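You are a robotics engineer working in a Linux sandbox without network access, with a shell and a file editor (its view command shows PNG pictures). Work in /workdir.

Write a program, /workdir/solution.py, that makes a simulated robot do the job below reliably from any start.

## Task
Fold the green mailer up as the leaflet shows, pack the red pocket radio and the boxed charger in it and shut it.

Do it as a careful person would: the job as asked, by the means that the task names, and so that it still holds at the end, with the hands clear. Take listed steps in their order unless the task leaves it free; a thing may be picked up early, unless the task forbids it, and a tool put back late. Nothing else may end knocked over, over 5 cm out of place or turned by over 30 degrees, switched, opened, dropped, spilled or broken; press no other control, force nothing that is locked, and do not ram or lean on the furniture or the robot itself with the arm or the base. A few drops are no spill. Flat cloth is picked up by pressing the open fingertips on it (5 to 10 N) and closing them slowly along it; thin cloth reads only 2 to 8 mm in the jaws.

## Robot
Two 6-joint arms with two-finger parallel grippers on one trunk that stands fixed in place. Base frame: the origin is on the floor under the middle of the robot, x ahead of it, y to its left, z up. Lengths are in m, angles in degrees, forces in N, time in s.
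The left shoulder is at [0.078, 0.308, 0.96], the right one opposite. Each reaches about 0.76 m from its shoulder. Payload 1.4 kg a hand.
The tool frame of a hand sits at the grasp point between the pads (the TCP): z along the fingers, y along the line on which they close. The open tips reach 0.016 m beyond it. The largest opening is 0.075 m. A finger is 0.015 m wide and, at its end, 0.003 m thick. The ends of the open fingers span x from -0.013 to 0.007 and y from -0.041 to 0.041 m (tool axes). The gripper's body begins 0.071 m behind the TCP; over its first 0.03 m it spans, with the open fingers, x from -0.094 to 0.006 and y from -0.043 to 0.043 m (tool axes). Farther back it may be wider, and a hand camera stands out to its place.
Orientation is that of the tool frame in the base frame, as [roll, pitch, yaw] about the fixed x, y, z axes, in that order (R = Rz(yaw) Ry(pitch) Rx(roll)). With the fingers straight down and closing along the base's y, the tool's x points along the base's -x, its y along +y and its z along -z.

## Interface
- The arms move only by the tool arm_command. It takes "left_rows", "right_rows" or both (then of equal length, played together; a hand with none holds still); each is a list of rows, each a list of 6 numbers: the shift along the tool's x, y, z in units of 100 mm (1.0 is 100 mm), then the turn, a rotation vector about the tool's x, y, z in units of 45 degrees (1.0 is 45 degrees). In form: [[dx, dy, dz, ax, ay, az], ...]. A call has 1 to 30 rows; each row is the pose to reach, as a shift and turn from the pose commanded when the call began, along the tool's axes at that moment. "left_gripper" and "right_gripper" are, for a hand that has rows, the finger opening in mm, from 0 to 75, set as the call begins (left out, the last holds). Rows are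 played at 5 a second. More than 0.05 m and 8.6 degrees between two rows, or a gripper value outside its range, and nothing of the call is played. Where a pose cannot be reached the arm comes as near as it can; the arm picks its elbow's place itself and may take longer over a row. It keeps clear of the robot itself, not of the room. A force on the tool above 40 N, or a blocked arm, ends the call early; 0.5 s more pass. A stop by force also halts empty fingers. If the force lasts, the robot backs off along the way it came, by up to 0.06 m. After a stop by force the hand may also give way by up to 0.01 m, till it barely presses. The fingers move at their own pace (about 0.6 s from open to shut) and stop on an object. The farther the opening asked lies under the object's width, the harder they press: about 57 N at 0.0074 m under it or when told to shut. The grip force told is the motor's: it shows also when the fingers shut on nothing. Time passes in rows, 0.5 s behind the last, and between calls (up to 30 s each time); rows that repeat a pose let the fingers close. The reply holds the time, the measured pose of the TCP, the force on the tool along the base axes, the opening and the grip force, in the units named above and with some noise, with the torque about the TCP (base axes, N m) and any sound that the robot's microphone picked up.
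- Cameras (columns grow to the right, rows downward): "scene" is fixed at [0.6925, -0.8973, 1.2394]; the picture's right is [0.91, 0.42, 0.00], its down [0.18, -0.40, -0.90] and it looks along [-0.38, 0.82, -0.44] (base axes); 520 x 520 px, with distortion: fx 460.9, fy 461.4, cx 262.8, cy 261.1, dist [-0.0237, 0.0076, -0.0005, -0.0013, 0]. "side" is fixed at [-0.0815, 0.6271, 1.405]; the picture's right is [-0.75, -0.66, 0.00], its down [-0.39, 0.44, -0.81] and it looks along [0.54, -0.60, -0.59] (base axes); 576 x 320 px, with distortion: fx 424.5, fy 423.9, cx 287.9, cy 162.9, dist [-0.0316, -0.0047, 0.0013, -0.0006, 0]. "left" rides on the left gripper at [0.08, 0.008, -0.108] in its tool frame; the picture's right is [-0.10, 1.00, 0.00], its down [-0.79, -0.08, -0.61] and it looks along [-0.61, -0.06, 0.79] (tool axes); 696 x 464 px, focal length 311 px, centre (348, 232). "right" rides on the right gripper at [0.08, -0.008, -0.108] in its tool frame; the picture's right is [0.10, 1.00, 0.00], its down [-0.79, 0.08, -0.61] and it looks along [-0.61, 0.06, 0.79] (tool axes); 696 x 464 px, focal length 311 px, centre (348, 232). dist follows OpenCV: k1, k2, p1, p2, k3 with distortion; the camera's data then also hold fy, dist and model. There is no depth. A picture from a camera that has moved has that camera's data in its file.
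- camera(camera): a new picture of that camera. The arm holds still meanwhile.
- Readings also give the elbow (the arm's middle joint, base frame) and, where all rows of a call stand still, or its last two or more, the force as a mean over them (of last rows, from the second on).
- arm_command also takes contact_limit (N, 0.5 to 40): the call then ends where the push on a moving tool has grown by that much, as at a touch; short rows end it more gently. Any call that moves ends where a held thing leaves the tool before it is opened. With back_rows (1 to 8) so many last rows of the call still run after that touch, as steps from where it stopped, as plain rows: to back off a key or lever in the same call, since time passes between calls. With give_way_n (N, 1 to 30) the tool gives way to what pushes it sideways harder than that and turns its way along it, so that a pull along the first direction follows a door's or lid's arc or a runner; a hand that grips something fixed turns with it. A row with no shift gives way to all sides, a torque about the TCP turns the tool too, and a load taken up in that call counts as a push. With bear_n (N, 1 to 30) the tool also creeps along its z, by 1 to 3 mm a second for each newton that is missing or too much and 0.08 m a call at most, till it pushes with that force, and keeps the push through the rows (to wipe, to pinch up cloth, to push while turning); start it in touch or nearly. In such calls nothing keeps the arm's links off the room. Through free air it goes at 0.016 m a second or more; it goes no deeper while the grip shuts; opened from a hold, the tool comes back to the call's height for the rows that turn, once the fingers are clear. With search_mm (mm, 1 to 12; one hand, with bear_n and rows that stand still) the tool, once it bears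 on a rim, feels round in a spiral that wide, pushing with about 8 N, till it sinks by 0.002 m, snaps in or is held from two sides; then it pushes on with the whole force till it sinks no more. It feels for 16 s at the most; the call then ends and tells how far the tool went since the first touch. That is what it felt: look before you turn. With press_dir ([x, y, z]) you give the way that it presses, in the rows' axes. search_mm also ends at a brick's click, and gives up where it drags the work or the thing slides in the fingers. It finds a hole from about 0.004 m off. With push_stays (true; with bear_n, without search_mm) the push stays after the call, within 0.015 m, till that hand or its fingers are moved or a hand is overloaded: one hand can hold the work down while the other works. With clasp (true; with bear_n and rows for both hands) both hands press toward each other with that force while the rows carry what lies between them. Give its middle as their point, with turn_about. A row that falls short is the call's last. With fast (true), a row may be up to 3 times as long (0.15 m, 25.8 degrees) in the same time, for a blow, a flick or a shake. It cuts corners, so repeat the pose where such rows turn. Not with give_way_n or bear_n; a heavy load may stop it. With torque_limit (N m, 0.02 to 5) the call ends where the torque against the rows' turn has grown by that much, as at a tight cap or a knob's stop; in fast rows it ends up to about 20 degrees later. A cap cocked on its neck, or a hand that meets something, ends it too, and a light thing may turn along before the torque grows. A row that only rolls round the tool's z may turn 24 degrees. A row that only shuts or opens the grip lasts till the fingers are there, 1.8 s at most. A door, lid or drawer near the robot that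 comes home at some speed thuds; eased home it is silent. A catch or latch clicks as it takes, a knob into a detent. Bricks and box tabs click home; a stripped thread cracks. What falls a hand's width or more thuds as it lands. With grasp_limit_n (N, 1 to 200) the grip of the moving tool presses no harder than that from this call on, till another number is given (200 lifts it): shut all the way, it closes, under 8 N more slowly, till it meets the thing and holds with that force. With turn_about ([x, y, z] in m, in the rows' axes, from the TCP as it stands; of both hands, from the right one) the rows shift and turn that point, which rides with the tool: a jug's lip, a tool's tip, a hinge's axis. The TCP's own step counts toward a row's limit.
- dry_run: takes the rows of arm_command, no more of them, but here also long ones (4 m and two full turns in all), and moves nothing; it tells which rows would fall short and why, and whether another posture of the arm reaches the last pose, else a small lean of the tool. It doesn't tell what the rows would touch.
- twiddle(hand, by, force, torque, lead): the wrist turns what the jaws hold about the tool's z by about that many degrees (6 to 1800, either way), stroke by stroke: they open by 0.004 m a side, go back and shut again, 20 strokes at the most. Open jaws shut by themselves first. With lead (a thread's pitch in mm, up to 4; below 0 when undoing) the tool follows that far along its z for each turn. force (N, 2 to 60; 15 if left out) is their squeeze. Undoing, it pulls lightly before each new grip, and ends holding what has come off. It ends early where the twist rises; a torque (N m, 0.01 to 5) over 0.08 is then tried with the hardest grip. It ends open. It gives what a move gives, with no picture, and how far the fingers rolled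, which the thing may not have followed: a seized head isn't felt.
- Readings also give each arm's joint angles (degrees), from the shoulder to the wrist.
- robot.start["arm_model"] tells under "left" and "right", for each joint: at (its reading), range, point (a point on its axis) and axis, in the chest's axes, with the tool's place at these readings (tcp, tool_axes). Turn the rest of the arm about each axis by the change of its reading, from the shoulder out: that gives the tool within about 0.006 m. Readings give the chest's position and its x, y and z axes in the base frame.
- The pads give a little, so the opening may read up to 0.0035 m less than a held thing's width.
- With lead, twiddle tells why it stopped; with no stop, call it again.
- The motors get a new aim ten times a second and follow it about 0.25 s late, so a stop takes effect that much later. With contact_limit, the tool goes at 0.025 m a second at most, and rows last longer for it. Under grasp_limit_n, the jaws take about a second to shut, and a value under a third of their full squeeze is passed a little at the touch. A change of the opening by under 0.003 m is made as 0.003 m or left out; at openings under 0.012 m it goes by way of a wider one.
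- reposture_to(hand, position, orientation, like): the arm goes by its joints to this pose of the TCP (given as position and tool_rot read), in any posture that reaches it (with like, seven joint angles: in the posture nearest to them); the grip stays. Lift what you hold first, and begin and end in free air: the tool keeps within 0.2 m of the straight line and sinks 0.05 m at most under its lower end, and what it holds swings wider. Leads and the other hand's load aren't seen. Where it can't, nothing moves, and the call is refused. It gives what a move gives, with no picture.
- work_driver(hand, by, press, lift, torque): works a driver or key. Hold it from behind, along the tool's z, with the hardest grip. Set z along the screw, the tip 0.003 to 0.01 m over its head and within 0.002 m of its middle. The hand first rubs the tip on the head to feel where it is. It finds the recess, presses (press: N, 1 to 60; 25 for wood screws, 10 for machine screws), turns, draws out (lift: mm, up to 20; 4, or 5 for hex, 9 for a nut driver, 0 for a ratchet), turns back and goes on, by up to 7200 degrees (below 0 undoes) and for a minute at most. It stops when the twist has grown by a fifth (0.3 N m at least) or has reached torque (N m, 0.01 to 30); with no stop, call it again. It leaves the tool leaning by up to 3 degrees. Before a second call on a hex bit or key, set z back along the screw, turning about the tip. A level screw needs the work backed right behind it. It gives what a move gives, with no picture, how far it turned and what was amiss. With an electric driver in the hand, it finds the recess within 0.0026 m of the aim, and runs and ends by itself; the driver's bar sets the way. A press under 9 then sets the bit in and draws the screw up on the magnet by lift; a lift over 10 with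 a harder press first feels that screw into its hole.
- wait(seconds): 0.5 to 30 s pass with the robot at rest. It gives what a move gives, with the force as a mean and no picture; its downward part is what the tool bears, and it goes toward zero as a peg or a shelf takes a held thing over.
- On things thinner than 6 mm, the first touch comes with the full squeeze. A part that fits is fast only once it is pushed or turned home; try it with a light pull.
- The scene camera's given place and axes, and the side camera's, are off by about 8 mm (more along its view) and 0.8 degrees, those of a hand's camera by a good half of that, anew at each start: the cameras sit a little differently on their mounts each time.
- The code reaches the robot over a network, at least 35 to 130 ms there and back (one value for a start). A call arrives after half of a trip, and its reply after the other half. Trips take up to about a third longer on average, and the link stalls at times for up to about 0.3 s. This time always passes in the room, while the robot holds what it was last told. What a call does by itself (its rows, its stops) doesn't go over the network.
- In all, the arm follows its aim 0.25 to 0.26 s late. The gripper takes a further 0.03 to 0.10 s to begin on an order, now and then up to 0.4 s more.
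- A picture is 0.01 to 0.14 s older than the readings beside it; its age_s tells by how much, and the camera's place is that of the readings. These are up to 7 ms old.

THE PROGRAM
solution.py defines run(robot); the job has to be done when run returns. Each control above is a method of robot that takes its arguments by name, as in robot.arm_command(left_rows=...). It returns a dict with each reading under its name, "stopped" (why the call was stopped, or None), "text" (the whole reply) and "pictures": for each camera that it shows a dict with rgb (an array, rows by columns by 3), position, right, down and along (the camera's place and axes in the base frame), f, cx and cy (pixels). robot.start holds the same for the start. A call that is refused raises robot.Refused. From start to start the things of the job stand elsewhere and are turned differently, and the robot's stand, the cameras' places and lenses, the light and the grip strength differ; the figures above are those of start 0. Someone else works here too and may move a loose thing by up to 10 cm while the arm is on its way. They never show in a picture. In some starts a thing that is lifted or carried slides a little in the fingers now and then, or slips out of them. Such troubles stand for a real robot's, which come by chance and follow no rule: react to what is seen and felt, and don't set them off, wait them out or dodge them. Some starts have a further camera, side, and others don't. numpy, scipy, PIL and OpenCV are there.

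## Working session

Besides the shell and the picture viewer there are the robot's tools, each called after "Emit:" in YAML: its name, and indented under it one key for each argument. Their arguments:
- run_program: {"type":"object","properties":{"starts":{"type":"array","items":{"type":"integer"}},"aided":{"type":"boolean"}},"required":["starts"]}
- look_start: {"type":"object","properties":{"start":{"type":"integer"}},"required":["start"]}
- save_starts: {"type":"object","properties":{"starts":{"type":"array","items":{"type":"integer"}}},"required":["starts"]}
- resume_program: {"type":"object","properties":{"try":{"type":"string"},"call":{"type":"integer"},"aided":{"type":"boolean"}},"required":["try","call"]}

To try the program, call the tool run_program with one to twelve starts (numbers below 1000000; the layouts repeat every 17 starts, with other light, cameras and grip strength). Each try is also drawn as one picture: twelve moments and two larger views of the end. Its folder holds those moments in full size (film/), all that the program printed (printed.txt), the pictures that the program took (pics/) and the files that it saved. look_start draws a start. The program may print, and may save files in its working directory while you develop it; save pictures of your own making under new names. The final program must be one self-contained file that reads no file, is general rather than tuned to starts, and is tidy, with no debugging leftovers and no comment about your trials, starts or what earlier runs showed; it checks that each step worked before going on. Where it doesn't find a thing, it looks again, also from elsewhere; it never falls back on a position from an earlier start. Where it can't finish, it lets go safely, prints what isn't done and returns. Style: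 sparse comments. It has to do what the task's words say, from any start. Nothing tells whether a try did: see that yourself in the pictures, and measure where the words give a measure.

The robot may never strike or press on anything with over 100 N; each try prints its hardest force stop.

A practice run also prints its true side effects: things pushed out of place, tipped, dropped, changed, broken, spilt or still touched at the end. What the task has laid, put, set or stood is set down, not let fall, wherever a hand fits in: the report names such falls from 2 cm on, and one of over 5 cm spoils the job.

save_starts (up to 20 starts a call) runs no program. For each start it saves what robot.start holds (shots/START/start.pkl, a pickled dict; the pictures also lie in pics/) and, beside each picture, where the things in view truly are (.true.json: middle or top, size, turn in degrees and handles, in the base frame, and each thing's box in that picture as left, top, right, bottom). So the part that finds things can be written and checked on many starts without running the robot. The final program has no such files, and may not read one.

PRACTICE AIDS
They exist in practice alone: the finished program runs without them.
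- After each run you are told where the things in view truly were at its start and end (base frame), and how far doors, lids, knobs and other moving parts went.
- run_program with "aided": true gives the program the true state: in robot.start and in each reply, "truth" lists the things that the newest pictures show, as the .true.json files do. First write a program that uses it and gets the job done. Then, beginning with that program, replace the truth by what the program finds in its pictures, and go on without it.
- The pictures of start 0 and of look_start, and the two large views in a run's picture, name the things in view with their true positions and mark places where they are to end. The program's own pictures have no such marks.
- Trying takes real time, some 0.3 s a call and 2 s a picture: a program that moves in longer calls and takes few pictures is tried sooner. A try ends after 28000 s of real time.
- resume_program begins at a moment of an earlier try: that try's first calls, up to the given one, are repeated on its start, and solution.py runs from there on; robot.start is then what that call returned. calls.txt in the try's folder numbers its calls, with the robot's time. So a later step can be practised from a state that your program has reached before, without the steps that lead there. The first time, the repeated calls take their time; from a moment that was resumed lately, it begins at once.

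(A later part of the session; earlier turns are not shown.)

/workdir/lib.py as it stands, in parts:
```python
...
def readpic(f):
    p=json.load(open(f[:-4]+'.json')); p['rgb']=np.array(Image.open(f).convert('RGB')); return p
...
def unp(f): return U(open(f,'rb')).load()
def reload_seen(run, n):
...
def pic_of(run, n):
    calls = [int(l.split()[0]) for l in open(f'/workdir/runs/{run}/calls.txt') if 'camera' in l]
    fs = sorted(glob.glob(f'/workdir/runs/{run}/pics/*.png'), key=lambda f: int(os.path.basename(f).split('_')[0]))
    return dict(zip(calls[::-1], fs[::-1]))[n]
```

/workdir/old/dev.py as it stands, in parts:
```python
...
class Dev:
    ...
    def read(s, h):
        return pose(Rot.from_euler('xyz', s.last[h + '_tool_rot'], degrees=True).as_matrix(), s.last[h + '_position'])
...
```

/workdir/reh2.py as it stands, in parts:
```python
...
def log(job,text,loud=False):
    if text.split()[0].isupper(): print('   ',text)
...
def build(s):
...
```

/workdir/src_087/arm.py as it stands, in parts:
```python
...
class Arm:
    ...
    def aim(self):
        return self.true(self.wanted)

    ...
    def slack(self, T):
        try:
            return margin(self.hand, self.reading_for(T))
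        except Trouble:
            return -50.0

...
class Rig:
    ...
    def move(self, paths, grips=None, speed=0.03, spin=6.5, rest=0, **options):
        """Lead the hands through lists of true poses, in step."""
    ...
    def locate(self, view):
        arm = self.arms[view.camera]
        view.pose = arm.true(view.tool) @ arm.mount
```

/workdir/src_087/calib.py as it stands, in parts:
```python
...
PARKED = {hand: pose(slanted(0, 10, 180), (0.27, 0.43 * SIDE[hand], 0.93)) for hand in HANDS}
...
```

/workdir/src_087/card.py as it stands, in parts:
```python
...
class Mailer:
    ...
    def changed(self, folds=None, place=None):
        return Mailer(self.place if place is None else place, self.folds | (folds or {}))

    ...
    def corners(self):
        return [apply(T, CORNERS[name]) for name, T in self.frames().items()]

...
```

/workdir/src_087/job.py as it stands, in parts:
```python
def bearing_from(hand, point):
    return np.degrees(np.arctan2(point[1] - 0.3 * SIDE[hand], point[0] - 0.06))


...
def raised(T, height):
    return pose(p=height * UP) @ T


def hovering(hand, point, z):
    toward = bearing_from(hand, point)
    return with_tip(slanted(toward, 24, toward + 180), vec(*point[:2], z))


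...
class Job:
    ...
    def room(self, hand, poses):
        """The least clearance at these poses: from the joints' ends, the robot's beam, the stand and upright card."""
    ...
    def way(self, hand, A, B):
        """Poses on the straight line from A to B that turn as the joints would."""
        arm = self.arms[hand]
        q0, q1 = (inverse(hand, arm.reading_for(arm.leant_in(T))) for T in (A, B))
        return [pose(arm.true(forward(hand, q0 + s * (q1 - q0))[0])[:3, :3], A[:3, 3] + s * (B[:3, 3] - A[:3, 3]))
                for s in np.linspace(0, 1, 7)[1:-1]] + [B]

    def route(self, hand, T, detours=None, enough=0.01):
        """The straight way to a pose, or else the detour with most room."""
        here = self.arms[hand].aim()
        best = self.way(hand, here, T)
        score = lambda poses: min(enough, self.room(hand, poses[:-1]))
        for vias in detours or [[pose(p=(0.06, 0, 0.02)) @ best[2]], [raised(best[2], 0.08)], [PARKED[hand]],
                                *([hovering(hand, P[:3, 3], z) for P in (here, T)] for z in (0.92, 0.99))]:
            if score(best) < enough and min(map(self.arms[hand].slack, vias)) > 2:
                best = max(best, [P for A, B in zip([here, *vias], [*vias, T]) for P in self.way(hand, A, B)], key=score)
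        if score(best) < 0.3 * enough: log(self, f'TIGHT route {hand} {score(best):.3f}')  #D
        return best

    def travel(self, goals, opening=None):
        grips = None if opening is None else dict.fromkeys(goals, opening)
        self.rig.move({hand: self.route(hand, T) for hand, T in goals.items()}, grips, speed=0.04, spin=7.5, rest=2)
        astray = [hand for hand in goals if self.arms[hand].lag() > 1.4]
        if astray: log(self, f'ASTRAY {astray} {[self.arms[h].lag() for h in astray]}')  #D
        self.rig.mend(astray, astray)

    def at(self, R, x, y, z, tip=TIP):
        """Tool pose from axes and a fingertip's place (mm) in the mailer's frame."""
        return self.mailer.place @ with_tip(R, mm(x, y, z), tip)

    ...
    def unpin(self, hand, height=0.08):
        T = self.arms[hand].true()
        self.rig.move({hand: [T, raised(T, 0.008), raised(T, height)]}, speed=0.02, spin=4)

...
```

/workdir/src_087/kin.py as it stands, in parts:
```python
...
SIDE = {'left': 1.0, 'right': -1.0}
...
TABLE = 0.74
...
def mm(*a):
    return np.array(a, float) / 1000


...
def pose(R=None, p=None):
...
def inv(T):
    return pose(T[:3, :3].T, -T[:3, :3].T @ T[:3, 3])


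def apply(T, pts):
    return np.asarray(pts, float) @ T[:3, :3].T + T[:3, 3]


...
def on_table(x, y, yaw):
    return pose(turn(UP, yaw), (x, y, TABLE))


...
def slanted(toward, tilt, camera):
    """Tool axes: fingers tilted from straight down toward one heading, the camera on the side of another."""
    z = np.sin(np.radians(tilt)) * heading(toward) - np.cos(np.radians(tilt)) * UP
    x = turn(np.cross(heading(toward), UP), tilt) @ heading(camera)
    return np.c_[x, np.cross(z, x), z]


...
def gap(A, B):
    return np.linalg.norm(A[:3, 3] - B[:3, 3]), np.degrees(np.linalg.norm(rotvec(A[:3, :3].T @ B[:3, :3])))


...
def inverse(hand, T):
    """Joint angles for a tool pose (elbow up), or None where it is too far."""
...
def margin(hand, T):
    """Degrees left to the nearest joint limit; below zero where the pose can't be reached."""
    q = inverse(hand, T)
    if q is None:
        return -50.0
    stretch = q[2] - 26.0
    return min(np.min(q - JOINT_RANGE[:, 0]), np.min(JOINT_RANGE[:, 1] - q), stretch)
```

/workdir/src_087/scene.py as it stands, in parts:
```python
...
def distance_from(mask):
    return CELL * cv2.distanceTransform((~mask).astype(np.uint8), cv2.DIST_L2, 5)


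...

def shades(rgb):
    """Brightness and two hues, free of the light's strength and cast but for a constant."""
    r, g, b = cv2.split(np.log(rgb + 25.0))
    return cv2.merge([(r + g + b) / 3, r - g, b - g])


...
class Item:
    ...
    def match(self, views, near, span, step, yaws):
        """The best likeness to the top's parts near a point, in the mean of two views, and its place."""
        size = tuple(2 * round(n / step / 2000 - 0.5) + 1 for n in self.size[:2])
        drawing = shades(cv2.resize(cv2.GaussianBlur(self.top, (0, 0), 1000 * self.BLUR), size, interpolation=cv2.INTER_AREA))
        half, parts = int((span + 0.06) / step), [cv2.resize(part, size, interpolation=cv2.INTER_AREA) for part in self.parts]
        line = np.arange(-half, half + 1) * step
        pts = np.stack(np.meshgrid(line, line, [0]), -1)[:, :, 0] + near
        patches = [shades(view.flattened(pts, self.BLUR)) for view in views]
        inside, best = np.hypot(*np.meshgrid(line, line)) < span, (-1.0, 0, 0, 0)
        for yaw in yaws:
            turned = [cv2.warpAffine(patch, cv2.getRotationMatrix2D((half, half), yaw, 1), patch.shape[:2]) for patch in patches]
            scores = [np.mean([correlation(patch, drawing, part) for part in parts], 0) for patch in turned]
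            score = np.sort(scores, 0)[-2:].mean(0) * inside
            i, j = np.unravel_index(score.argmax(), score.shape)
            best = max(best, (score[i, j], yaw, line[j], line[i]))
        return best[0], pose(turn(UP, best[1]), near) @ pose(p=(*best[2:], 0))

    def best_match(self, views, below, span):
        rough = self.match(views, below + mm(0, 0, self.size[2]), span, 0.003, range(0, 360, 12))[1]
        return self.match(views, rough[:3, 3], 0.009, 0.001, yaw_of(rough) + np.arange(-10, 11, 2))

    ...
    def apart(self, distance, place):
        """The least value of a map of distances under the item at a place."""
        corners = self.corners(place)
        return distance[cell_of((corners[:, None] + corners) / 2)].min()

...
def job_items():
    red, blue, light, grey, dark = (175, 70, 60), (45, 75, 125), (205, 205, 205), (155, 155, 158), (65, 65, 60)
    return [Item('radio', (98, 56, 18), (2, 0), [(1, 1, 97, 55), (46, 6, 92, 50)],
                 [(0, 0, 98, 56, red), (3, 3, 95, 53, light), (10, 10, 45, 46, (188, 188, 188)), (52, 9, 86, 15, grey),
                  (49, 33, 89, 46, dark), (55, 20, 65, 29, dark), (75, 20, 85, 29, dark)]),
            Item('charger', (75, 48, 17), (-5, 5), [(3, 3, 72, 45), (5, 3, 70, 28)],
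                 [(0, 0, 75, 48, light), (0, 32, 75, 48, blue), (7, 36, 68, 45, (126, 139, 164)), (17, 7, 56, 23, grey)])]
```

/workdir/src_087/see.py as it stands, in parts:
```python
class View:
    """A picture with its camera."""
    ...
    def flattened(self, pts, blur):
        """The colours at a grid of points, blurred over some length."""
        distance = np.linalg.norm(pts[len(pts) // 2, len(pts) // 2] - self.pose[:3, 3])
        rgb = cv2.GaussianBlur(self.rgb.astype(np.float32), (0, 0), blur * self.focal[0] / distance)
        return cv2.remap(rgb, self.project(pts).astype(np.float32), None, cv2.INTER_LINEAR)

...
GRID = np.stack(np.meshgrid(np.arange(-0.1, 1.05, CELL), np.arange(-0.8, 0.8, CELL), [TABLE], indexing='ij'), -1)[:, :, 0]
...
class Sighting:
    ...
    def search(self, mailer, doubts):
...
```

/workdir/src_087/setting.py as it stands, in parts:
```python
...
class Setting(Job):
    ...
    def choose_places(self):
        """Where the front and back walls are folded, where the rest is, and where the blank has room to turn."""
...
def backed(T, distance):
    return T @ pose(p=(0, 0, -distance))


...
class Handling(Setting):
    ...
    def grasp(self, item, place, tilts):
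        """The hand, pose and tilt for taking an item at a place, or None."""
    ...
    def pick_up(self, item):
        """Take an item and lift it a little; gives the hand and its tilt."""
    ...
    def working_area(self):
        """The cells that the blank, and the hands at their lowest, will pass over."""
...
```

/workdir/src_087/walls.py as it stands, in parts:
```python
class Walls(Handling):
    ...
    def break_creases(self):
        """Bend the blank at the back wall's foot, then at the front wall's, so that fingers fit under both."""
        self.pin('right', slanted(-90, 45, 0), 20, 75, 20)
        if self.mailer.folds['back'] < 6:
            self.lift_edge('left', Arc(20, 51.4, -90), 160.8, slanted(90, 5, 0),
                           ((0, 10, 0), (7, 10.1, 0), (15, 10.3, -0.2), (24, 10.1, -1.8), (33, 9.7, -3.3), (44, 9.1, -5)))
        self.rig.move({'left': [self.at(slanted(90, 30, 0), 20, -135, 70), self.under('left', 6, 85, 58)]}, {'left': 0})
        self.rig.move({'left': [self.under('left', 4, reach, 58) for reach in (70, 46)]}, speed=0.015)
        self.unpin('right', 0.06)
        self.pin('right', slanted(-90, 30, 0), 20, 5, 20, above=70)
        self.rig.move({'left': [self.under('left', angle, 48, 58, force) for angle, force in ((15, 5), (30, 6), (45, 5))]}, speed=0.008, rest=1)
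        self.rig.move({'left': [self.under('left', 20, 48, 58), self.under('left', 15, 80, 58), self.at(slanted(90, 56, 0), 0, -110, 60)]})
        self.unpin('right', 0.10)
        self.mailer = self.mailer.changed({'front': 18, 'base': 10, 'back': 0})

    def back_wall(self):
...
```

```bash
cd /workdir && python3 - <<'E'
s=open('src/scene.py').read()
s=s.replace('''def shades(rgb):''','''def evened(rgb, step):
    """A patch with its shaded parts brightened; step is a pixel's size."""
    light = cv2.dilate(rgb.mean(-1), np.ones((int(0.012 / step) + 1,) * 2, np.uint8))
    return rgb * np.maximum(1, 170 / (cv2.GaussianBlur(light, (0, 0), 0.01 / step) + 8))[..., None]


def shades(rgb):''')
s=s.replace("patches = [shades(view.flattened(pts, self.BLUR)) for view in views]","patches = [shades(evened(view.flattened(pts, self.BLUR), step)) for view in views]")
open('src/scene.py','w').write(s)
s=open('src/job.py').read()
s=s.replace("for s in np.linspace(0, 1, 7)[1:-1]] + [B]","for s in np.linspace(0, 1, max(7, 2 + int(gap(A, B)[0] / 0.04)))[1:-1]] + [B]")
old=s[s.index("    def route("):s.index("    def travel(")]
new='''    def route(self, hand, T, detours=None, enough=0.01):
        """The straight way to a pose, or else the detour that is least tight."""
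        here = self.arms[hand].aim()
        tightness = lambda poses: sum(min(0, self.room(hand, [P]) - enough) ** 2 for P in poses[:-1])
        best = self.way(hand, here, T)
        least, middle = tightness(best), best[len(best) // 2 - 1]
        for vias in detours or [[pose(p=(0.06, 0, 0.02)) @ middle], [raised(middle, 0.08)], [PARKED[hand]],
                                *([hovering(hand, P[:3, 3], z) for P in (here, T)] for z in (0.92, 0.99))]:
            if least > 0 and min(map(self.arms[hand].slack, vias)) > 2:
                way = [P for A, B in zip([here, *vias], [*vias, T]) for P in self.way(hand, A, B)]
                if (tight := tightness(way)) < 0.7 * least:
                    best, least = way, tight
        if least > (0.7 * enough) ** 2: log(self, f'TIGHT route {hand} {self.room(hand, best[:-1]):.3f} n{len(best)}')  #D
        return best

'''
s=s.replace(old,new)
open('src/job.py','w').write(s)
s=open('src/walls.py').read()
s=s.replace("""        self.unpin('right', 0.10)
        self.mailer = self.mailer.changed({'front': 80,""","""        self.unpin('right', 0.10)
        self.rig.move({'right': self.at(slanted(180, 15, 0), 20, -25, 110)})
        self.mailer = self.mailer.changed({'front': 80,""")
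open('src/walls.py','w').write(s)
E
cat > t60.py <<'E'
from lib import *
run='087_start43'; job,n=unp(f'runs/{run}/ck_7.pkl'); views,_,after,*_=reload_seen(run,467)
for n in (472,474,476):
    v=View(readpic(pic_of(run,n)),'right'); v.tool=v.pose@inv(job.arms['right'].stated_mount); job.rig.locate(v); views.append(v)
it=job_items()[0]; b=apply(after.place,mm(0,0,2.7))
print([round(float(it.best_match([v],b,0.06)[0]),2) for v in views], it.best_match(views,b,0.06)[0])
E
python3 t60.py; cat reh2.py | cut -c1-220; (time python3 reh2.py all 17 23 24 > tmp/a.txt 2>&1) & python3 reh2.py all 29 31 21 > tmp/b.txt 2>&1; wait; cat tmp/a.txt tmp/b.txt | cut -c1-150 | grep -v "^  #" | head -70
```

```text
[0.59, 0.77, 0.83, 0.8, 0.79] 0.8089255
# offline rehearsal of the whole program with a fake robot, on stored layouts
from reh import *
from lib import unp
import lib
cv2.setNumThreads(1)
def log(job,text,loud=False):
    if text.split()[0].isupper(): print('   ',text)
import reh
reh.report=reh.report_item=reh.stage=reh.tab=lambda *a,**k: None; reh.log=log
def build(s):
    f=f'tmp/lay{s}.pkl'
    if not os.path.exists(f):
        j=unp(f'runs/065_start{s}/ck_seen.pkl')[0]; V=j.views+j.cal.views; tb=lib.Table(V,j.mailer); st=lib.find_stand(V,j.mailer)
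        pickle.dump((tb.__dict__,st.place,j.mailer.place,[(j.truth[n]['centre'][:2],j.truth[n]['yaw']) for n in ('red pocket radio','boxed charger')]),open(f,'wb'))
    tb,st,P,its=pickle.load(open(f,'rb'))
    job=fresh(); job.mailer=Mailer(P); job.table=Table.__new__(Table); job.table.__dict__=tb; job.stand.place=st
    for it,(c,y) in zip(job.items,its): it.place=on_table(*c,y)
    return job
Item.find=lambda s,*a: True
Item.best_match=lambda *a: (0.9,None)
Job.clamp=lambda s,h,f: s.rig.move({}, {h: 2})
Shutting.holds=lambda s,h,i: True
reh.leaflet_gap=lambda P: 1000*JOB.stand.clearance(P).min() if 'JOB' in globals() else 99
if __name__=='__main__':
  for s in map(int,sys.argv[2:]):
    JOB=job=build(s); job.choose_places(); t0=time.time()
    print('START',s,'A',job.first[:2,3]*1000,'W',job.turning[1].round(2),'stand',job.stand.place[:2,3]*1000)
    pk=job.pick_up
    def pick(it):
        r=pk(it); print('  pick',it.name,r,it.place[:2,3]*1000,round(yaw_of(it.place))); return r
    job.pick_up=pick; dr=job.drag
    def drag(tr,*a):
        print('  drag',{h[0]:(apply(p[0],TIP)[:2]*1000).round().tolist()+(apply(p[-1],TIP)[:2]*1000).round().tolist() for h,p in tr.items()},round(yaw_of(job.mailer.place))); dr(tr,*a)
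    job.drag=drag
    try:
        job.clear_table(); print('  parked',[(it.place[:2,3]*1000,round(yaw_of(it.place))) for it in job.items],round(time.time()-t0))
        job.place_blank(); job.travel(PARKED,75); print('  placed',round(time.time()-t0),job.rig.robot.n)
        if sys.argv[1]=='all':
            R=job.roll
            def roll(h): R(h); job.rig.clicks+=1
            job.roll=roll
            for name,do in stages(job)[3:]: print(' ',name,job.rig.robot.n); do()
    except Trouble as e: print('TROUBLE',e)
START 17 A [380. -35.] W -0.16 stand [551.49  78.79]
  pick radio ('right', 10) [ 547. -313.] 49
  pick charger ('left', 0) [362. 160.] -160
  parked [(array([ 484.91, -439.97]), 17), (array([364.92, 369.98]), -167)] 2
  drag {'l': [496.0, 88.0, 436.0, 33.0], 'r': [550.0, -219.0, 375.0, -273.0]} -94
  drag {'l': [334.0, -4.0, 416.0, -1.0], 'r': [454.0, -298.0, 362.0, -314.0]} -116
  drag {'l': [359.0, -27.0, 430.0, 50.0], 'r': [448.0, -348.0, 335.0, -270.0]} -148
  placed 4 40
  the front and back walls 40
  the ears 103
  the left side wall 183
  the right side wall 260
  packing 331
  pick radio ('right', 0) [ 484.91 -439.97] 17
  pick charger ('left', 0) [364.92 369.98] -167
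  the wings and the tuck 366
  shutting the lid 411
    AGAIN the lid does not shut
    AGAIN the lid does not shut
    AGAIN the lid does not shut
    AGAIN the lid does not shut
TROUBLE the lid does not shut
START 23 A [390. -35.] W -0.04 stand [646.93 138.04]
  pick charger ('left', 0) [511. 251.] 159
  parked [(array([ 703., -307.]), -6), (array([499.92, 369.99]), -171)] 1
  drag {'l': [557.0, -72.0, 401.0, 12.0], 'r': [432.0, -279.0, 448.0, -224.0]} 53
  drag {'l': [496.0, 84.0, 382.0, 122.0], 'r': [363.0, -154.0, 444.0, -142.0]} 95
  drag {'l': [508.0, 20.0, 440.0, 50.0], 'r': [380.0, -195.0, 490.0, -195.0]} 138
  placed 4 31
  the front and back walls 31
  the ears 94
  the left side wall 174
  the right side wall 251
  packing 322
  drag {'r': [667.0, -313.0, 588.0, -327.0]} -90
  pick radio ('right', 20) [ 624.2  -320.78] -6
  pick radio ('right', 0) [ 499.89 -320.  ] -3
  pick charger ('left', 0) [499.92 369.99] -171
  the wings and the tuck 374
  shutting the lid 419
    AGAIN the lid does not shut
    AGAIN the lid does not shut
    AGAIN the lid does not shut
    AGAIN the lid does not shut
TROUBLE the lid does not shut
START 24 A [335. -55.] W -0.18 stand [438.74  89.21]
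  pick radio ('right', 0) [ 282. -352.] -169
  pick charger ('left', 0) [287. 228.] 105
  parked [(array([ 274.94, -454.96]), 179), (array([289.94, 369.98]), -163)] 2
  drag {'l': [389.0, -29.0, 385.0, 30.0], 'r': [279.0, -254.0, 435.0, -215.0]} 142
  placed 3 28
  the front and back walls 28
  the ears 92
  the left side wall 180
  the right side wall 257
  packing 328
  pick radio ('right', 0) [ 274.94 -454.96] 179
  pick charger ('left', 0) [289.94 369.98] -163
  the wings and the tuck 363
  shutting the lid 408
    AGAIN the lid does not shut
    AGAIN the lid does not shut
    AGAIN the lid does not shut
    AGAIN the lid does not shut
TROUBLE the lid does not shut
START 29 A [380. -35.] W -0.16 stand [567.93  59.05]
  pick radio ('right', 0) [ 411. -461.] 128
  pick charger ('left', 10) [497. 114.] -28
  parked [(array([ 409.92, -469.97]), -171), (array([499.9 , 369.98]), 9)] 2
  drag {'l': [499.0, -57.0, 335.0, -4.0], 'r': [416.0, -364.0, 408.0, -313.0]} 123
real	1m47.461s
user	1m46.543s
sys	0m0.208s
```

```bash
cd /workdir && cat tmp/a.txt tmp/b.txt | grep -E "TIGHT|travel|stow|START|TROUBLE|front_wall|Error" | cut -c1-170 | head -60
```

```text
START 17 A [380. -35.] W -0.16 stand [551.49  78.79]
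TROUBLE the lid does not shut
START 23 A [390. -35.] W -0.04 stand [646.93 138.04]
TROUBLE the lid does not shut
START 24 A [335. -55.] W -0.18 stand [438.74  89.21]
  #85 travel<carry {'rbeam': 13}
TROUBLE the lid does not shut
START 29 A [380. -35.] W -0.16 stand [567.93  59.05]
TROUBLE the lid does not shut
START 31 A [335. -35.] W -0.04 stand [425.47 248.07]
TROUBLE there is no room to put the radio aside
START 21 A [380. -35.] W -0.04 stand [611.67 218.04]
TROUBLE the lid does not shut
```

```bash
cd /workdir && grep -A8 "START 31" tmp/b.txt | cut -c1-170; head -12 reh.py | cut -c1-200; grep -n "radio\|table\|cal " runs/087_start65/log.txt | head; grep "put_aside" runs/087_start65/trace.txt | cut -c1-120
```

```text
START 31 A [335. -35.] W -0.04 stand [425.47 248.07]
  pick radio ('right', 0) [ 329. -261.] 49
TROUBLE there is no room to put the radio aside
START 21 A [380. -35.] W -0.04 stand [611.67 218.04]
  pick radio ('right', 0) [ 549. -263.] 76
  parked [(array([ 484.92, -424.98]), -161), (array([523., 371.]), 39)] 1
  drag {'l': [438.0, 262.0, 498.0, 118.0], 'r': [566.0, -43.0, 389.0, -195.0]} -96
  drag {'l': [337.0, 88.0, 430.0, 50.0], 'r': [480.0, -214.0, 335.0, -270.0]} -138
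  placed 3 25
# offline rehearsal of the nominal sequence; records true tool poses in the mailer's frame
import sys,pickle
for f in ('kin','card','arm','see','scene','calib','job','setting','walls','steps','shut','main','devx'): exec(open(f'/workdir/src/{f}.py').read())
def peek(*a,**k): pass
tips=save=polar=tab=peek; DRY=True
_push,_true,TAB=Arm.pushing,Arm.true,{}
key=lambda T: tuple((T[:3,3]*1e5).round())
def pushing(s,T,f,p=TIP):
    A=_push(s,T,f,p); TAB[key(s.reading_for(A))]=T; return A
if os.environ.get('FF'):
    Arm.pushing=pushing
    Arm.true=lambda s,read=None: TAB[key(s.wanted)] if read is None and key(s.wanted) in TAB else _true(s,read)
2:#42 cal [426.  -2.] -153 err (array([ 4.4, -3.1]), np.float64(-0.5)) rms 0.91 n 10
3:#42 table [0.18, 0.74, -0.57, 0.67] stand [0.425, 0.235] -12 A [0.335, -0.035] W -0.04
4:#42 radio [ 334. -266.] 50 [0.88, 0.89, 0.89] err (array([ 0., -2.]), 1, 0.749, 0)
8:#44 radio [ 334. -263.] 50 [0.9, 0.91] err (array([0., 1.]), 1, 0.749, 0)
14:#90 cal [334. -36.] -179 err (array([ 3.3, -2.8]), np.float64(-0.5)) rms 0.88 n 16
88:#426 radio [ 335. -423.] 10 [0.9, 0.9] err (array([ 1., -1.]), 0, 0.749, 0)
90:#445 radio in box 0.68
#49 put_aside<clear_table<run r n13 tip[335, -424, 779] dq[0.0, 0.3, -0.1, -0.2, -0.0, 0.2] F[0, 0, -1] w56
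#50 set_down<put_aside<clear_table r n7 tip[333, -423, 745] dq[0.0, -0.1, 0.2, -0.1, -0.0, 0.2] F[0, 0, 1] w56
#51 let_go<set_down<put_aside r n4 tip[333, -424, 745] dq[0.1, -0.1, 0.3, -0.2, 0.2, 0.2] F[0, 0, 0] w75
#52 let_go<set_down<put_aside r n5 tip[335, -424, 827] dq[0.0, -0.2, 0.0, -0.0, 0.1, 0.1] F[1, 0, -1] w75
```

```bash
cd /workdir && cat > t61.py <<'E'
from reh2 import *
import reh2,collections
job=reh2.JOB=build(31); job.choose_places(); t=job.table; print(np.round([t.near,t.far,t.right,t.left],2))
area=job.working_area(); item=job.items[0]
def go():
    def f(): job.pick_up(item)
    f()
go()
hand,item,grip=job.held; here,distance=job.arms[hand].aim(),distance_from(area); self=job
others = [thing.place[:3, 3] for thing in self.items if thing is not item]
points = GRID[::3, ::3][self.table.margin(GRID[::3, ::3]) > 0.06]
points = points[(np.linalg.norm(points - (0.06, SIDE[hand] * 0.3, TABLE), axis=1) < 0.45) & (np.linalg.norm(points - others[0], axis=1) > 0.17)]
C=collections.Counter()
for point, swing in product(points, (0, 180, 35, 215, -35, 145, 90, -90)):
    place = on_table(*point[:2], bearing_from(hand, point) + swing); T = place @ inv(grip)
    if not item.apart(distance, place) > 0.035: C['apart']+=1
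    elif not self.table.margin(item.corners(place)).min() > 0.025: C['edge']+=1
    elif not self.room(hand, [T, backed(T, 0.08)]) > 0.025: C['room']+=1
    elif not self.grasp(item, place, (0,)): C['grasp']+=1
    elif not (r:=self.room(hand, way := self.way(hand, here, raised(T, 0.035)))) > 0.015: C['way',round(r,3)]+=1
    else: C['ok']+=1
print(C, job.room(hand,[here]), job.arms[hand].slack(here), inverse(hand,job.arms[hand].wanted))
E
python3 t61.py
```

```text
[ 0.18  0.72 -0.43  0.67]
Counter({'apart': 3592}) 0.09810762155453201 51.8363932787523 [ 13.73  21.55 123.16  34.85  90.01 -35.27]
```

```bash
cd /workdir && for f in runs/0[78]*_start*/log.txt; do s=$(echo $f | sed 's/.*start\([0-9]*\).*/\1/'); l=$(grep -m1 " table \[" $f | cut -d' ' -f2-); [ -n "$l" ] && echo "$((s%17)) $s $(echo $f | cut -c6-8) $l"; done | sort -n | cut -c1-120; sed -n '/^class Table/,/^class /p' src/scene.py
```

```text
0 34 076 table [0.29, 0.85, -0.72, 0.53] stand [0.551, 0.079] 6 A [0.38, -0.02] W -0.15
0 51 087 table [0.29, 0.85, -0.72, 0.53] stand [0.544, 0.095] 3 A [0.38, -0.035] W -0.14
1 35 080 table [0.28, 0.85, -0.63, 0.63] stand [0.571, 0.2] -15 A [0.38, -0.035] W -0.04
1 35 081 table [0.28, 0.85, -0.63, 0.63] stand [0.574, 0.191] -10 A [0.38, -0.035] W -0.04
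1 52 087 table [0.27, 0.88, -0.61, 0.64] stand [0.558, 0.196] -10 A [0.38, -0.035] W -0.04
2 36 080 table [0.16, 0.69, -0.72, 0.53] stand [0.49, 0.118] 0 A [0.38, -0.035] W -0.14
2 53 087 table [0.16, 0.69, -0.72, 0.52] stand [0.488, 0.11] 0 A [0.378, -0.035] W -0.14
3 37 081 table [0.21, 0.78, -0.62, 0.63] stand [0.522, 0.18] 5 A [0.38, -0.035] W -0.07
4 38 081 table [0.27, 0.83, -0.58, 0.67] stand [0.626, 0.21] 3 A [0.38, -0.035] W -0.04
5 39 080 table [0.23, 0.8, -0.72, 0.53] stand [0.582, 0.018] 2 A [0.38, -0.065] W -0.20
5 39 081 table [0.23, 0.81, -0.72, 0.53] stand [0.576, 0.04] 0 A [0.38, -0.045] W -0.18
6 40 076 table [0.32, 0.89, -0.67, 0.58] stand [0.644, 0.108] 0 A [0.39, -0.02] W -0.06
6 40 078 table [0.32, 0.89, -0.67, 0.58] stand [0.644, 0.108] 0 A [0.39, -0.02] W -0.06
6 40 080 table [0.32, 0.89, -0.66, 0.58] stand [0.644, 0.108] 0 A [0.39, -0.035] W -0.06
6 40 081 table [0.32, 0.89, -0.66, 0.58] stand [0.64, 0.14] 0 A [0.39, -0.035] W -0.04
6 40 087 table [0.32, 0.89, -0.67, 0.58] stand [0.64, 0.14] 0 A [0.39, -0.035] W -0.04
7 41 078 table [0.12, 0.67, -0.8, 0.57] stand [0.437, 0.1] 8 A [0.335, -0.04] W -0.16
7 41 080 table [0.12, 0.67, -0.8, 0.57] stand [0.437, 0.1] 8 A [0.335, -0.045] W -0.17
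7 41 081 table [0.12, 0.67, -0.8, 0.57] stand [0.434, 0.092] 8 A [0.335, -0.055] W -0.18
8 42 080 table [0.15, 0.69, -0.52, 0.73] stand [0.385, 0.175] -24 A [0.335, -0.035] W -0.11
8 59 087 table [0.15, 0.7, -0.79, 0.73] stand [0.479, 0.295] 2 A [0.368, -0.035] W -0.04
9 43 081 table [0.27, 0.81, -0.57, 0.68] stand [0.588, 0.24] -2 A [0.38, -0.035] W -0.04
9 43 087 table [0.27, 0.81, -0.57, 0.68] stand [0.588, 0.24] -2 A [0.38, -0.035] W -0.04
10 44 080 table [0.21, 0.77, -0.72, 0.53] stand [0.491, -0.041] -21 A [0.38, -0.075] W -0.20
10 44 081 table [0.21, 0.77, -0.72, 0.53] stand [0.56, 0.1] 0 A [0.38, -0.035] W -0.13
10 61 087 table [0.21, 0.78, -0.72, 0.53] stand [0.56, 0.1] -2 A [0.38, -0.035] W -0.12
11 45 081 table [0.22, 0.78, -0.62, 0.62] stand [0.584, 0.141] 6 A [0.38, -0.035] W -0.08
11 45 087 table [0.22, 0.78, -0.62, 0.62] stand [0.584, 0.141] 6 A [0.38, -0.035] W -0.08
12 46 081 table [0.27, 0.84, -0.73, 0.53] stand [0.56, 0.071] -6 A [0.38, -0.035] W -0.15
13 47 087 table [0.18, 0.74, -0.68, 0.58] stand [0.52, 0.145] 0 A [0.38, -0.035] W -0.10
14 48 076 table [0.18, 0.74, -0.8, 0.67] stand [0.428, 0.219] -11 A [0.335, -0.02] W -0.04
14 48 078 table [0.18, 0.74, -0.8, 0.68] stand [0.427, 0.209] -10 A [0.335, -0.02] W -0.05
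14 48 080 table [0.18, 0.74, -0.8, 0.67] stand [0.427, 0.209] -10 A [0.335, -0.035] W -0.05
14 65 087 table [0.18, 0.74, -0.57, 0.67] stand [0.425, 0.235] -12 A [0.335, -0.035] W -0.04
15 49 081 table [0.22, 0.78, -0.68, 0.57] stand [0.525, 0.156] -6 A [0.38, -0.035] W -0.08
15 49 087 table [0.22, 0.78, -0.68, 0.57] stand [0.525, 0.156] -6 A [0.38, -0.035] W -0.08
16 50 081 table [0.26, 0.84, -0.56, 0.69] stand [0.609, 0.16] 3 A [0.38, -0.035] W -0.04
16 50 087 table [0.26, 0.83, -0.56, 0.69] stand [0.605, 0.155] 3 A [0.38, -0.035] W -0.04
class Table:
    """The edges of the top: of the cells that have the colour found round the blank."""

    def __init__(self, views, mailer):
        blank, votes = distance_from(footprint(mailer.corners())), 0
        for view in views:
            rgb = cv2.GaussianBlur(view.rgb.astype(np.float32), (0, 0), 1)
            rgb = np.stack([from_above(view, rgb[..., k]) for k in range(3)], -1)
            sample = (blank < 0.15) & (from_above(view, view.plain) > 0.9)
            if sample.sum() > 200:
                ratio = np.log((rgb + 1) / np.median(rgb[sample], 0))
                votes = votes + ((np.ptp(ratio, axis=-1) < 0.09) & (np.abs(ratio[..., 1]) < 0.6))
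        labels = label(cv2.morphologyEx((votes >= 2).astype(np.uint8), cv2.MORPH_OPEN, np.ones((3, 3), np.uint8)) | (blank < 0.02))[0]
        top = labels == labels[cell_of(mailer.place[:3, 3])]
        x, y = GRID[:, 0, 0], GRID[0, :, 1]
        self.near = np.percentile(x[top.argmax(0)][top.any(0)], 35)
        gaps = ~top[:, top.any(0)] & (x[:, None] > self.near + 0.3) | (x[:, None] > 1.0)
        self.far = np.percentile(x[gaps.argmax(0)], 70)
        band = top[(x > self.near + 0.02) & (x < self.near + 0.3) & top.any(1)]
        self.right, self.left = np.percentile(y[band.argmax(1)], 25), np.percentile(y[::-1][band[:, ::-1].argmax(1)], 60)

    def margin(self, points):
        x, y = points[..., 0], points[..., 1]
        return np.min([x - self.near, self.far - x, y - self.right, self.left - y], 0)


class Stand:
```

```bash
cd /workdir && python3 - <<'E'
import glob,re
for f in sorted(glob.glob('runs/08[017]_*/log.txt')):
    for l in open(f):
        m=re.search(r'moved \[\s*(-?\d+)\.\s+(-?\d+)\.\] (-?\d+) mis ([\d.]+)>([\d.]+)',l)
        if m and (max(abs(int(m[1])),abs(int(m[2])))>30 or abs(int(m[3]))>12 or float(m[5])>0.09): print(f[5:16],l[:130].strip())
E
grep -h "AGAIN\|MISHAP\|ASTRAY\|STOP" runs/08[17]_*/log.txt | cut -d' ' -f2- | cut -c1-60 | sort | uniq -c; sed -n '/--- packing/,/in box/p' runs/087_start49/log.txt | cut -c1-150;  sed -n '/#457/,/charger in box/p' runs/087_start49/log.txt | cut -c1-150
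```

```text
080_start35 #469 SEEN [376. 138.] -83 moved [  8. 169.] 7 mis 2.439>0.218 err [-11.0, -45.0, 77]
080_start35 #472 SEEN [387.  99.] -67 moved [ 19. 130.] 23 mis 1.878>0.170 err [-0.0, -84.0, 93] f=141/90 b=77/91 l=-24/4 rfe=94/90 rbe=99/-99
080_start35 #475 SEEN [386. 108.] -66 moved [ 18. 140.] 25 mis 2.144>0.189 err [-1.0, -75.0, 94] f=136/90 b=91/91 l=-16/4 rfe=98/90 rbe=90/-99
080_start36 #502 SEEN [363. -32.] -90 moved [-0.  1.] 0 mis 0.106>0.104 err [8.0, 2.0, 1]
080_start36 #505 SEEN [362. -32.] -90 moved [-1. -0.] 0 mis 0.094>0.094 err [7.0, 2.0, 1] l=8/-1 t=-5/-1
080_start36 #528 SEEN [360. -33.] -90 moved [-2. -1.] 1 mis 0.114>0.105 err [7.0, 2.0, 0] l=8/-0 t=-3/0 lw=95/93
080_start36 #553 SEEN [359. -31.] -89 moved [-1.  2.] 1 mis 0.149>0.123 err [7.0, 3.0, 1] l=2/1 t=40/39 rw=96/92
080_start39 #88 SEEN [384. -91.] -167 moved [  4. -26.] 13 mis 0.422>0.008 err [6.0, 3.0, 1]
080_start39 #531 SEEN [365. -32.] -89 moved [-1.  1.] -0 mis 0.096>0.096 err [-7.0, -4.0, 0] l=-1/2 t=40/39 rw=97/93
080_start39 #591 SEEN [323. -22.] -117 moved [-42.  10.] -28 mis 0.858>0.133 err [-5.0, -8.0, -3] l=-1/-0 t=120/78
080_start40 #88 SEEN [381. -13.] 161 moved [-9. 22.] -19 mis 0.416>0.007 err [-4.0, 4.0, 1]
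080_start40 #468 SEEN [373. 172.] -44 moved [  5. 204.] 47 mis 1.984>0.200 err [3.0, -73.0, 85]
080_start40 #471 SEEN [472. 185.] -96 moved [104. 217.] -5 mis 1.963>0.236 err [102.0, -60.0, 33] f=97/90 b=181/90 l=-14/-99 rfe=96/89 rbe=104
080_start40 #474 SEEN [457. 214.] -39 moved [ 89. 245.] 52 mis 1.924>0.150 err [87.0, -31.0, 90] f=-6/90 b=39/90 l=-17/0 rfe=98/89 rbe=109/89
080_start41 #71 SEEN [295. -66.] 142 moved [-2.  0.] -0 mis 0.323>0.335 err [-14.0, -2.0, -1]
080_start41 #76 SEEN [353. -43.] 144 moved [55. 22.] 1 mis 0.408>0.145 err [44.0, 21.0, 1] f=-90/0 b=3/-0 l=-1/-0 t=11/-0 rfe=6/-0 rbe=0/0 ro=
080_start41 #86 SEEN [331. -88.] 170 moved [ -4. -43.] -10 mis 0.253>0.101 err [-11.0, -1.0, 0]
080_start42 #487 SEEN [371. -31.] -91 moved [-0.  1.] -0 mis 0.096>0.095 err [6.0, 2.0, 0]
080_start42 #524 SEEN [371. -30.] -91 moved [-0.  1.] 1 mis 0.108>0.107 err [6.0, 3.0, 0]
080_start44 #70 SEEN [ 394. -185.] -49 moved [46. 24.] 18 mis 0.459>0.004 err [-12.0, 2.0, 1]
080_start48 #64 SEEN [383. -47.] -154 moved [ 48. -12.] 26 mis 0.838>0.009 err [3.0, -1.0, 0]
080_start48 #72 SEEN [356. -20.] -164 moved [21. 15.] 16 mis 0.458>0.008 err [3.0, -2.0, 0]
081_start37 #86 SEEN [398. -49.] -157 moved [ 18. -14.] 23 mis 0.728>0.005 err [-9.0, 7.0, 1]
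081_start38 #83 SEEN [401. -46.] -164 moved [ 21. -11.] 16 mis 0.503>0.006 err [-7.0, -6.0, 0]
081_start40 #64 SEEN [463. -37.] 84 moved [33. -2.] -12 mis 0.274>0.005 err [-3.0, 5.0, 1]
081_start40 #88 SEEN [383. -11.] 161 moved [-7. 24.] -19 mis 0.416>0.007 err [-4.0, 4.0, 0]
081_start40 #374 SEEN [ 380. -108.] -92 moved [-12. -76.] -2 mis 0.534>0.022 err [-2.0, 5.0, 0] f=82/81 b=72/75 lo=39/38 lt=75/20 li=75/64
081_start40 #435 SEEN [ 366. -147.] -94 moved [ -16. -113.] -3 mis 0.778>0.039 err [-2.0, 5.0, 1] f=82/81 b=71/76 lo=41/-99 lt=71/11 li=90/48
081_start40 #500 SEEN [ 336. -185.] -93 moved [ -46. -151.] -2 mis 0.993>0.075 err [-4.0, 6.0, -2] f=82/81 b=73/74 lo=9/14 lt=95/-99 li=89/23
081_start41 #76 SEEN [309. -28.] 159 moved [-26.  27.] -21 mis 0.452>0.004 err [-13.0, -2.0, 0]
081_start41 #84 SEEN [315. -35.] 163 moved [-20.  20.] -17 mis 0.390>0.004 err [-13.0, -2.0, -1]
081_start41 #92 SEEN [321. -41.] 167 moved [-14.  14.] -13 mis 0.325>0.004 err [-13.0, -3.0, 0]
081_start43 #64 SEEN [406.  -2.] -126 moved [ 33. -16.] 13 mis 0.334>0.006 err [-6.0, -1.0, 0]
081_start43 #72 SEEN [396. -15.] -138 moved [ 32. -12.] 15 mis 0.329>0.007 err [-6.0, -1.0, 0]
081_start43 #86 SEEN [415. -49.] -156 moved [ 35. -14.] 24 mis 0.570>0.008 err [-7.0, -2.0, -1]
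081_start43 #100 SEEN [404. -24.] -165 moved [24. 11.] 15 mis 0.359>0.007 err [-7.0, -2.0, 0]
081_start44 #70 SEEN [ 386. -158.] -51 moved [ 38. -19.] 15 mis 0.355>0.127 err [-13.0, 2.0, 1]
081_start44 #111 SEEN [365. -55.] -166 moved [-15. -20.] 14 mis 0.359>0.004 err [-15.0, 2.0, 0]
081_start45 #123 SEEN [398. -49.] -166 moved [ 18. -14.] 14 mis 0.484>0.005 err [-3.0, 1.0, 0]
081_start46 #74 SEEN [ 427. -122.] 145 moved [31. -8.] -7 mis 0.152>0.006 err [0.0, -0.0, 1]
087_start40 #64 SEEN [464. -37.] 84 moved [35. -3.] -12 mis 0.281>0.004 err [-3.0, 6.0, 1]
087_start40 #88 SEEN [382. -12.] 161 moved [-8. 23.] -19 mis 0.415>0.007 err [-3.0, 4.0, 0]
087_start43 #86 SEEN [411. -49.] -161 moved [ 31. -14.] 19 mis 0.481>0.008 err [-6.0, -2.0, 0]
087_start45 #104 SEEN [393. -50.] -167 moved [ 13. -15.] 13 mis 0.419>0.006 err [-3.0, 0.0, 0]
087_start52 #62 SEEN [383. -35.] -123 moved [ 26. -27.] 17 mis 0.356>0.008 err [-3.0, 6.0, 1]
087_start52 #84 SEEN [411. -47.] -158 moved [ 31. -12.] 22 mis 0.597>0.014 err [-1.0, 7.0, 1]
087_start52 #98 SEEN [406. -22.] -163 moved [26. 13.] 17 mis 0.437>0.017 err [-1.0, 7.0, 1]
087_start52 #112 SEEN [404. -24.] -164 moved [24. 11.] 16 mis 0.389>0.015 err [-2.0, 7.0, 1]
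087_start52 #126 SEEN [401. -27.] -166 moved [21.  8.] 14 mis 0.359>0.015 err [-2.0, 7.0, 1]
087_start52 #246 SEEN [379. -14.] 176 moved [-6. 31.] -5 mis 0.189>0.028 err [-8.0, 3.0, -1] b=79/81 l=7/1 b=5/-99
087_start52 #268 SEEN [ 362. -139.] 160 moved [ -17. -125.] -16 mis 1.063>0.230 err [-22.0, -67.0, -11] f=100/78 l=-14/0 b=13/-99
087_start52 #274 SEEN [ 248. -142.] -135 moved [-131. -128.] 49 mis 1.010>0.346 err [-136.0, -70.0, 54] f=-10/78 l=10/0 b=16/-99
087_start52 #277 SEEN [ 343. -146.] -163 moved [ -36. -132.] 21 mis 0.870>0.433 err [-41.0, -74.0, 26] f=28/78 b=129/74 l=17/0 rfe=-23/-1 rbe=
087_start52 #280 SEEN [ 267. -149.] 138 moved [-113. -134.] -38 mis 0.881>0.173 err [-117.0, -77.0, -33] f=24/78 b=115/74 l=22/0 rfe=-8/-1 rbe
087_start61 #70 SEEN [ 404. -159.] -48 moved [ 56. -30.] 19 mis 0.543>0.027 err [-13.0, 3.0, 1]
087_start61 #108 SEEN [377. -54.] -165 moved [ -3. -19.] 15 mis 0.436>0.007 err [-14.0, 2.0, 0]
      1 AGAIN the charger does not get into the mailer
      2 AGAIN the creases of the front and back walls do not bend
      3 AGAIN the left side wall does not lock
      3 AGAIN the right side wall does not lock
      1 ASTRAY ['left'] [np.float64(1.625694237384181)]
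      1 STOP stopped in row 1 (right hand): the held thing left the 
      1 STOP stopped in row 10 (left hand): the held thing left the 
      1 STOP stopped in row 11 (left hand): the held thing left the 
      1 STOP stopped in row 12 (left hand): the held thing left the 
      2 STOP stopped in row 4 (left hand): the held thing left the t
      1 STOP stopped in row 4 (right hand): the held thing left the 
      1 STOP stopped in row 6 (right hand): the held thing left the 
      1 STOP stopped in row 7 (left hand): the held thing left the t
      1 STOP stopped in row 8 (left hand): the held thing left the t
#423 --- packing t1199
#426 SEEN [392. -30.] -92 moved [0. 1.] -0 mis 0.033>0.011 err [-6.0, -3.0, -1] 
#435 SEEN [370. -34.] -91 moved [-0. -2.] -1 mis 0.012>0.010 err [-5.0, -4.0, -1] 
#438 radio [ 473. -433.] 24 [0.92, 0.91, 0.92] err (array([-1., -0.]), 0, 0.749, 0)
#455 SEEN [370. -34.] -91 moved [0. 0.] 0 mis 0.010>0.010 err [-6.0, -4.0, -1] 
#457 radio in box 0.72
#457 radio in box 0.72
#460 charger [454. 372.] -170 [0.83, 0.83] err (array([1., 1.]), -1, 0.748, 0)
#463 MISSED charger w0.0 dz-2.2
#478 charger [374. 369.] -168 [0.84, 0.84] err (array([1., 3.]), 1, 0.748, 0)
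#495 SEEN [370. -33.] -91 moved [0. 1.] -0 mis 0.015>0.013 err [-6.0, -3.0, -1] 
#497 charger in box 0.72
```

```bash
cd /workdir && for r in runs/08[17]_*; do echo -n "$(basename $r | cut -c1-3,10-):$(sed -n '/--- placing/,/--- the front/p' $r/log.txt | grep -c SEEN) "; done; echo; sed -n '/--- placing/,/--- the front/p' runs/087_start52/log.txt | cut -c1-110; awk -F'[# ]' '$2>=77 && $2<=112' runs/087_start52/trace.txt | grep -v "travel<<" | sed 's/<<lambda><attempt//; s/dq\[[^]]*\]//g' | cut -c1-150
```

```text
08135:5 08137:5 08138:5 08139:3 08140:5 08141:5 08143:7 08144:7 08145:6 08146:3 08149:2 08150:5 08740:6 08743:6 08745:6 08747:2 08749:2 08750:5 08751:4 08752:12 08753:4 08759:6 08761:7 08765:2 
#46 --- placing the blank t259
#54 SEEN [372. -24.] -100 moved [25. -2.] 12 mis 0.178>0.009 err [-3.0, 5.0, 1] 
#62 SEEN [383. -35.] -123 moved [ 26. -27.] 17 mis 0.356>0.008 err [-3.0, 6.0, 1] 
#70 SEEN [376. -18.] -144 moved [ 13. -14.] 7 mis 0.229>0.008 err [-3.0, 6.0, 1] 
#73 right hand out of reach, approached as far as the arm can: row 10 (row 10: the arm would meet the robot's 
#77 right hand out of reach, approached as far as the arm can: row 3 (row 3: the arm would meet the robot's bo
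#84 SEEN [411. -47.] -158 moved [ 31. -12.] 22 mis 0.597>0.014 err [-1.0, 7.0, 1] 
#87 right hand out of reach, approached as far as the arm can: row 10 (row 10: the arm would meet the robot's 
#91 right hand out of reach, approached as far as the arm can: row 3 (row 3: the arm would meet the robot's bo
#98 SEEN [406. -22.] -163 moved [26. 13.] 17 mis 0.437>0.017 err [-1.0, 7.0, 1] 
#101 right hand out of reach, approached as far as the arm can: row 9 (row 9: the arm would meet the robot's b
#105 right hand out of reach, approached as far as the arm can: row 3 (row 3: the arm would meet the robot's b
#112 SEEN [404. -24.] -164 moved [24. 11.] 16 mis 0.389>0.015 err [-2.0, 7.0, 1] 
#115 right hand out of reach, approached as far as the arm can: row 10 (row 10: the arm would meet the robot's
#119 right hand out of reach, approached as far as the arm can: row 4 (row 4: the arm would meet the robot's b
#126 SEEN [401. -27.] -166 moved [21.  8.] 14 mis 0.359>0.015 err [-2.0, 7.0, 1] 
#129 right hand out of reach, approached as far as the arm can: row 9 (row 9: the arm would meet the robot's b
#133 right hand out of reach, approached as far as the arm can: row 3 (row 3: the arm would meet the robot's b
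#140 SEEN [399. -29.] -168 moved [19.  6.] 12 mis 0.301>0.014 err [-2.0, 7.0, 1] 
#143 right hand out of reach, approached as far as the arm can: row 9 (row 9: the arm would meet the robot's b
#147 right hand out of reach, approached as far as the arm can: row 3 (row 3: the arm would meet the robot's b
#154 SEEN [397. -31.] -169 moved [17.  4.] 11 mis 0.261>0.014 err [-1.0, 7.0, 2] 
#157 right hand out of reach, approached as far as the arm can: row 9 (row 9: the arm would meet the robot's b
#161 right hand out of reach, approached as far as the arm can: row 3 (row 3: the arm would meet the robot's b
#168 SEEN [393. -33.] -172 moved [13.  2.] 8 mis 0.196>0.012 err [-2.0, 7.0, 1] 
#176 SEEN [387. -36.] -176 moved [ 7. -1.] 4 mis 0.091>0.012 err [-1.0, 7.0, 1] 
#179 right hand out of reach, approached as far as the arm can: row 8 (row 8: the arm would meet the robot's b
#183 right hand out of reach, approached as far as the arm can: row 4 (row 4: the arm would meet the robot's b
#190 SEEN [382. -37.] -178 moved [ 2. -2.] 2 mis 0.039>0.017 err [-3.0, 6.0, 1] 
#208 cal [387. -48.] -179 err (array([ 2.3, -4.5]), np.float64(-0.3)) rms 5.17 n 16
#208 ck 3 call 208
#208 --- the front and back walls t560
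#77 drag l n7 tip[430, 48, 743]  F[-2, 2, 7] w0 | r n7 tip[324, -270, 734]  F[-1, 0, 2] w0
#80 mend<play<move l n2 tip[435, 43, 743]  F[-3, 2, 4] w0
#81 drag l n7 tip[436, 42, 833]  F[-4, 2, 0] w0 | r n7 tip[324, -271, 825]  F[-2, -1, -1] w0
#85 travel<drag<<lambda> l n8 tip[331, 13, 821]  F[1, 0, 1] w0 | r n8 tip[457, -281, 821]  F[0, 0, 0] w0
#86 drag l n9 tip[333, 12, 745]  F[0, -1, 8] w0 | r n9 tip[446, -283, 735]  F[-4, 1, 6] w0
#87 drag l n11 tip[333, 41, 746]  F[0, -2, 5] w0 | r n11 tip[339, -274, 734]  F[3, -1, 2] w0
#90 mend<play<move l n4 tip[333, 42, 745]  F[-1, -3, 9] w0
#91 drag l n7 tip[334, 44, 745]  F[0, -5, 6] w0 | r n7 tip[324, -272, 735]  F[2, 0, 1] w0
#94 mend<play<move l n4 tip[333, 47, 745]  F[-1, -5, 8] w0
#95 drag l n9 tip[334, 48, 834]  F[2, -3, -2] w0 | r n9 tip[325, -272, 825]  F[0, 0, -2] w0
#99 travel<drag<<lambda> l n8 tip[332, 46, 820]  F[0, 0, 0] w0 | r n8 tip[434, -259, 823]  F[-3, 0, 0] w0
#100 drag l n9 tip[333, 44, 745]  F[1, 2, 10] w0 | r n9 tip[424, -261, 735]  F[0, 0, 5] w0
#101 drag l n11 tip[334, 45, 745]  F[0, 0, 8] w0 | r n11 tip[338, -271, 734]  F[3, 0, 1] w0
#104 mend<play<move l n3 tip[334, 46, 745]  F[0, 0, 10] w0
#105 drag l n7 tip[335, 46, 746]  F[0, -1, 6] w0 | r n7 tip[325, -272, 734]  F[1, -1, 3] w0
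#108 mend<play<move l n4 tip[334, 46, 745]  F[1, -2, 8] w0
#109 drag l n9 tip[336, 46, 837]  F[0, -2, -2] w0 | r n9 tip[324, -273, 826]  F[3, 0, -1] w0
```

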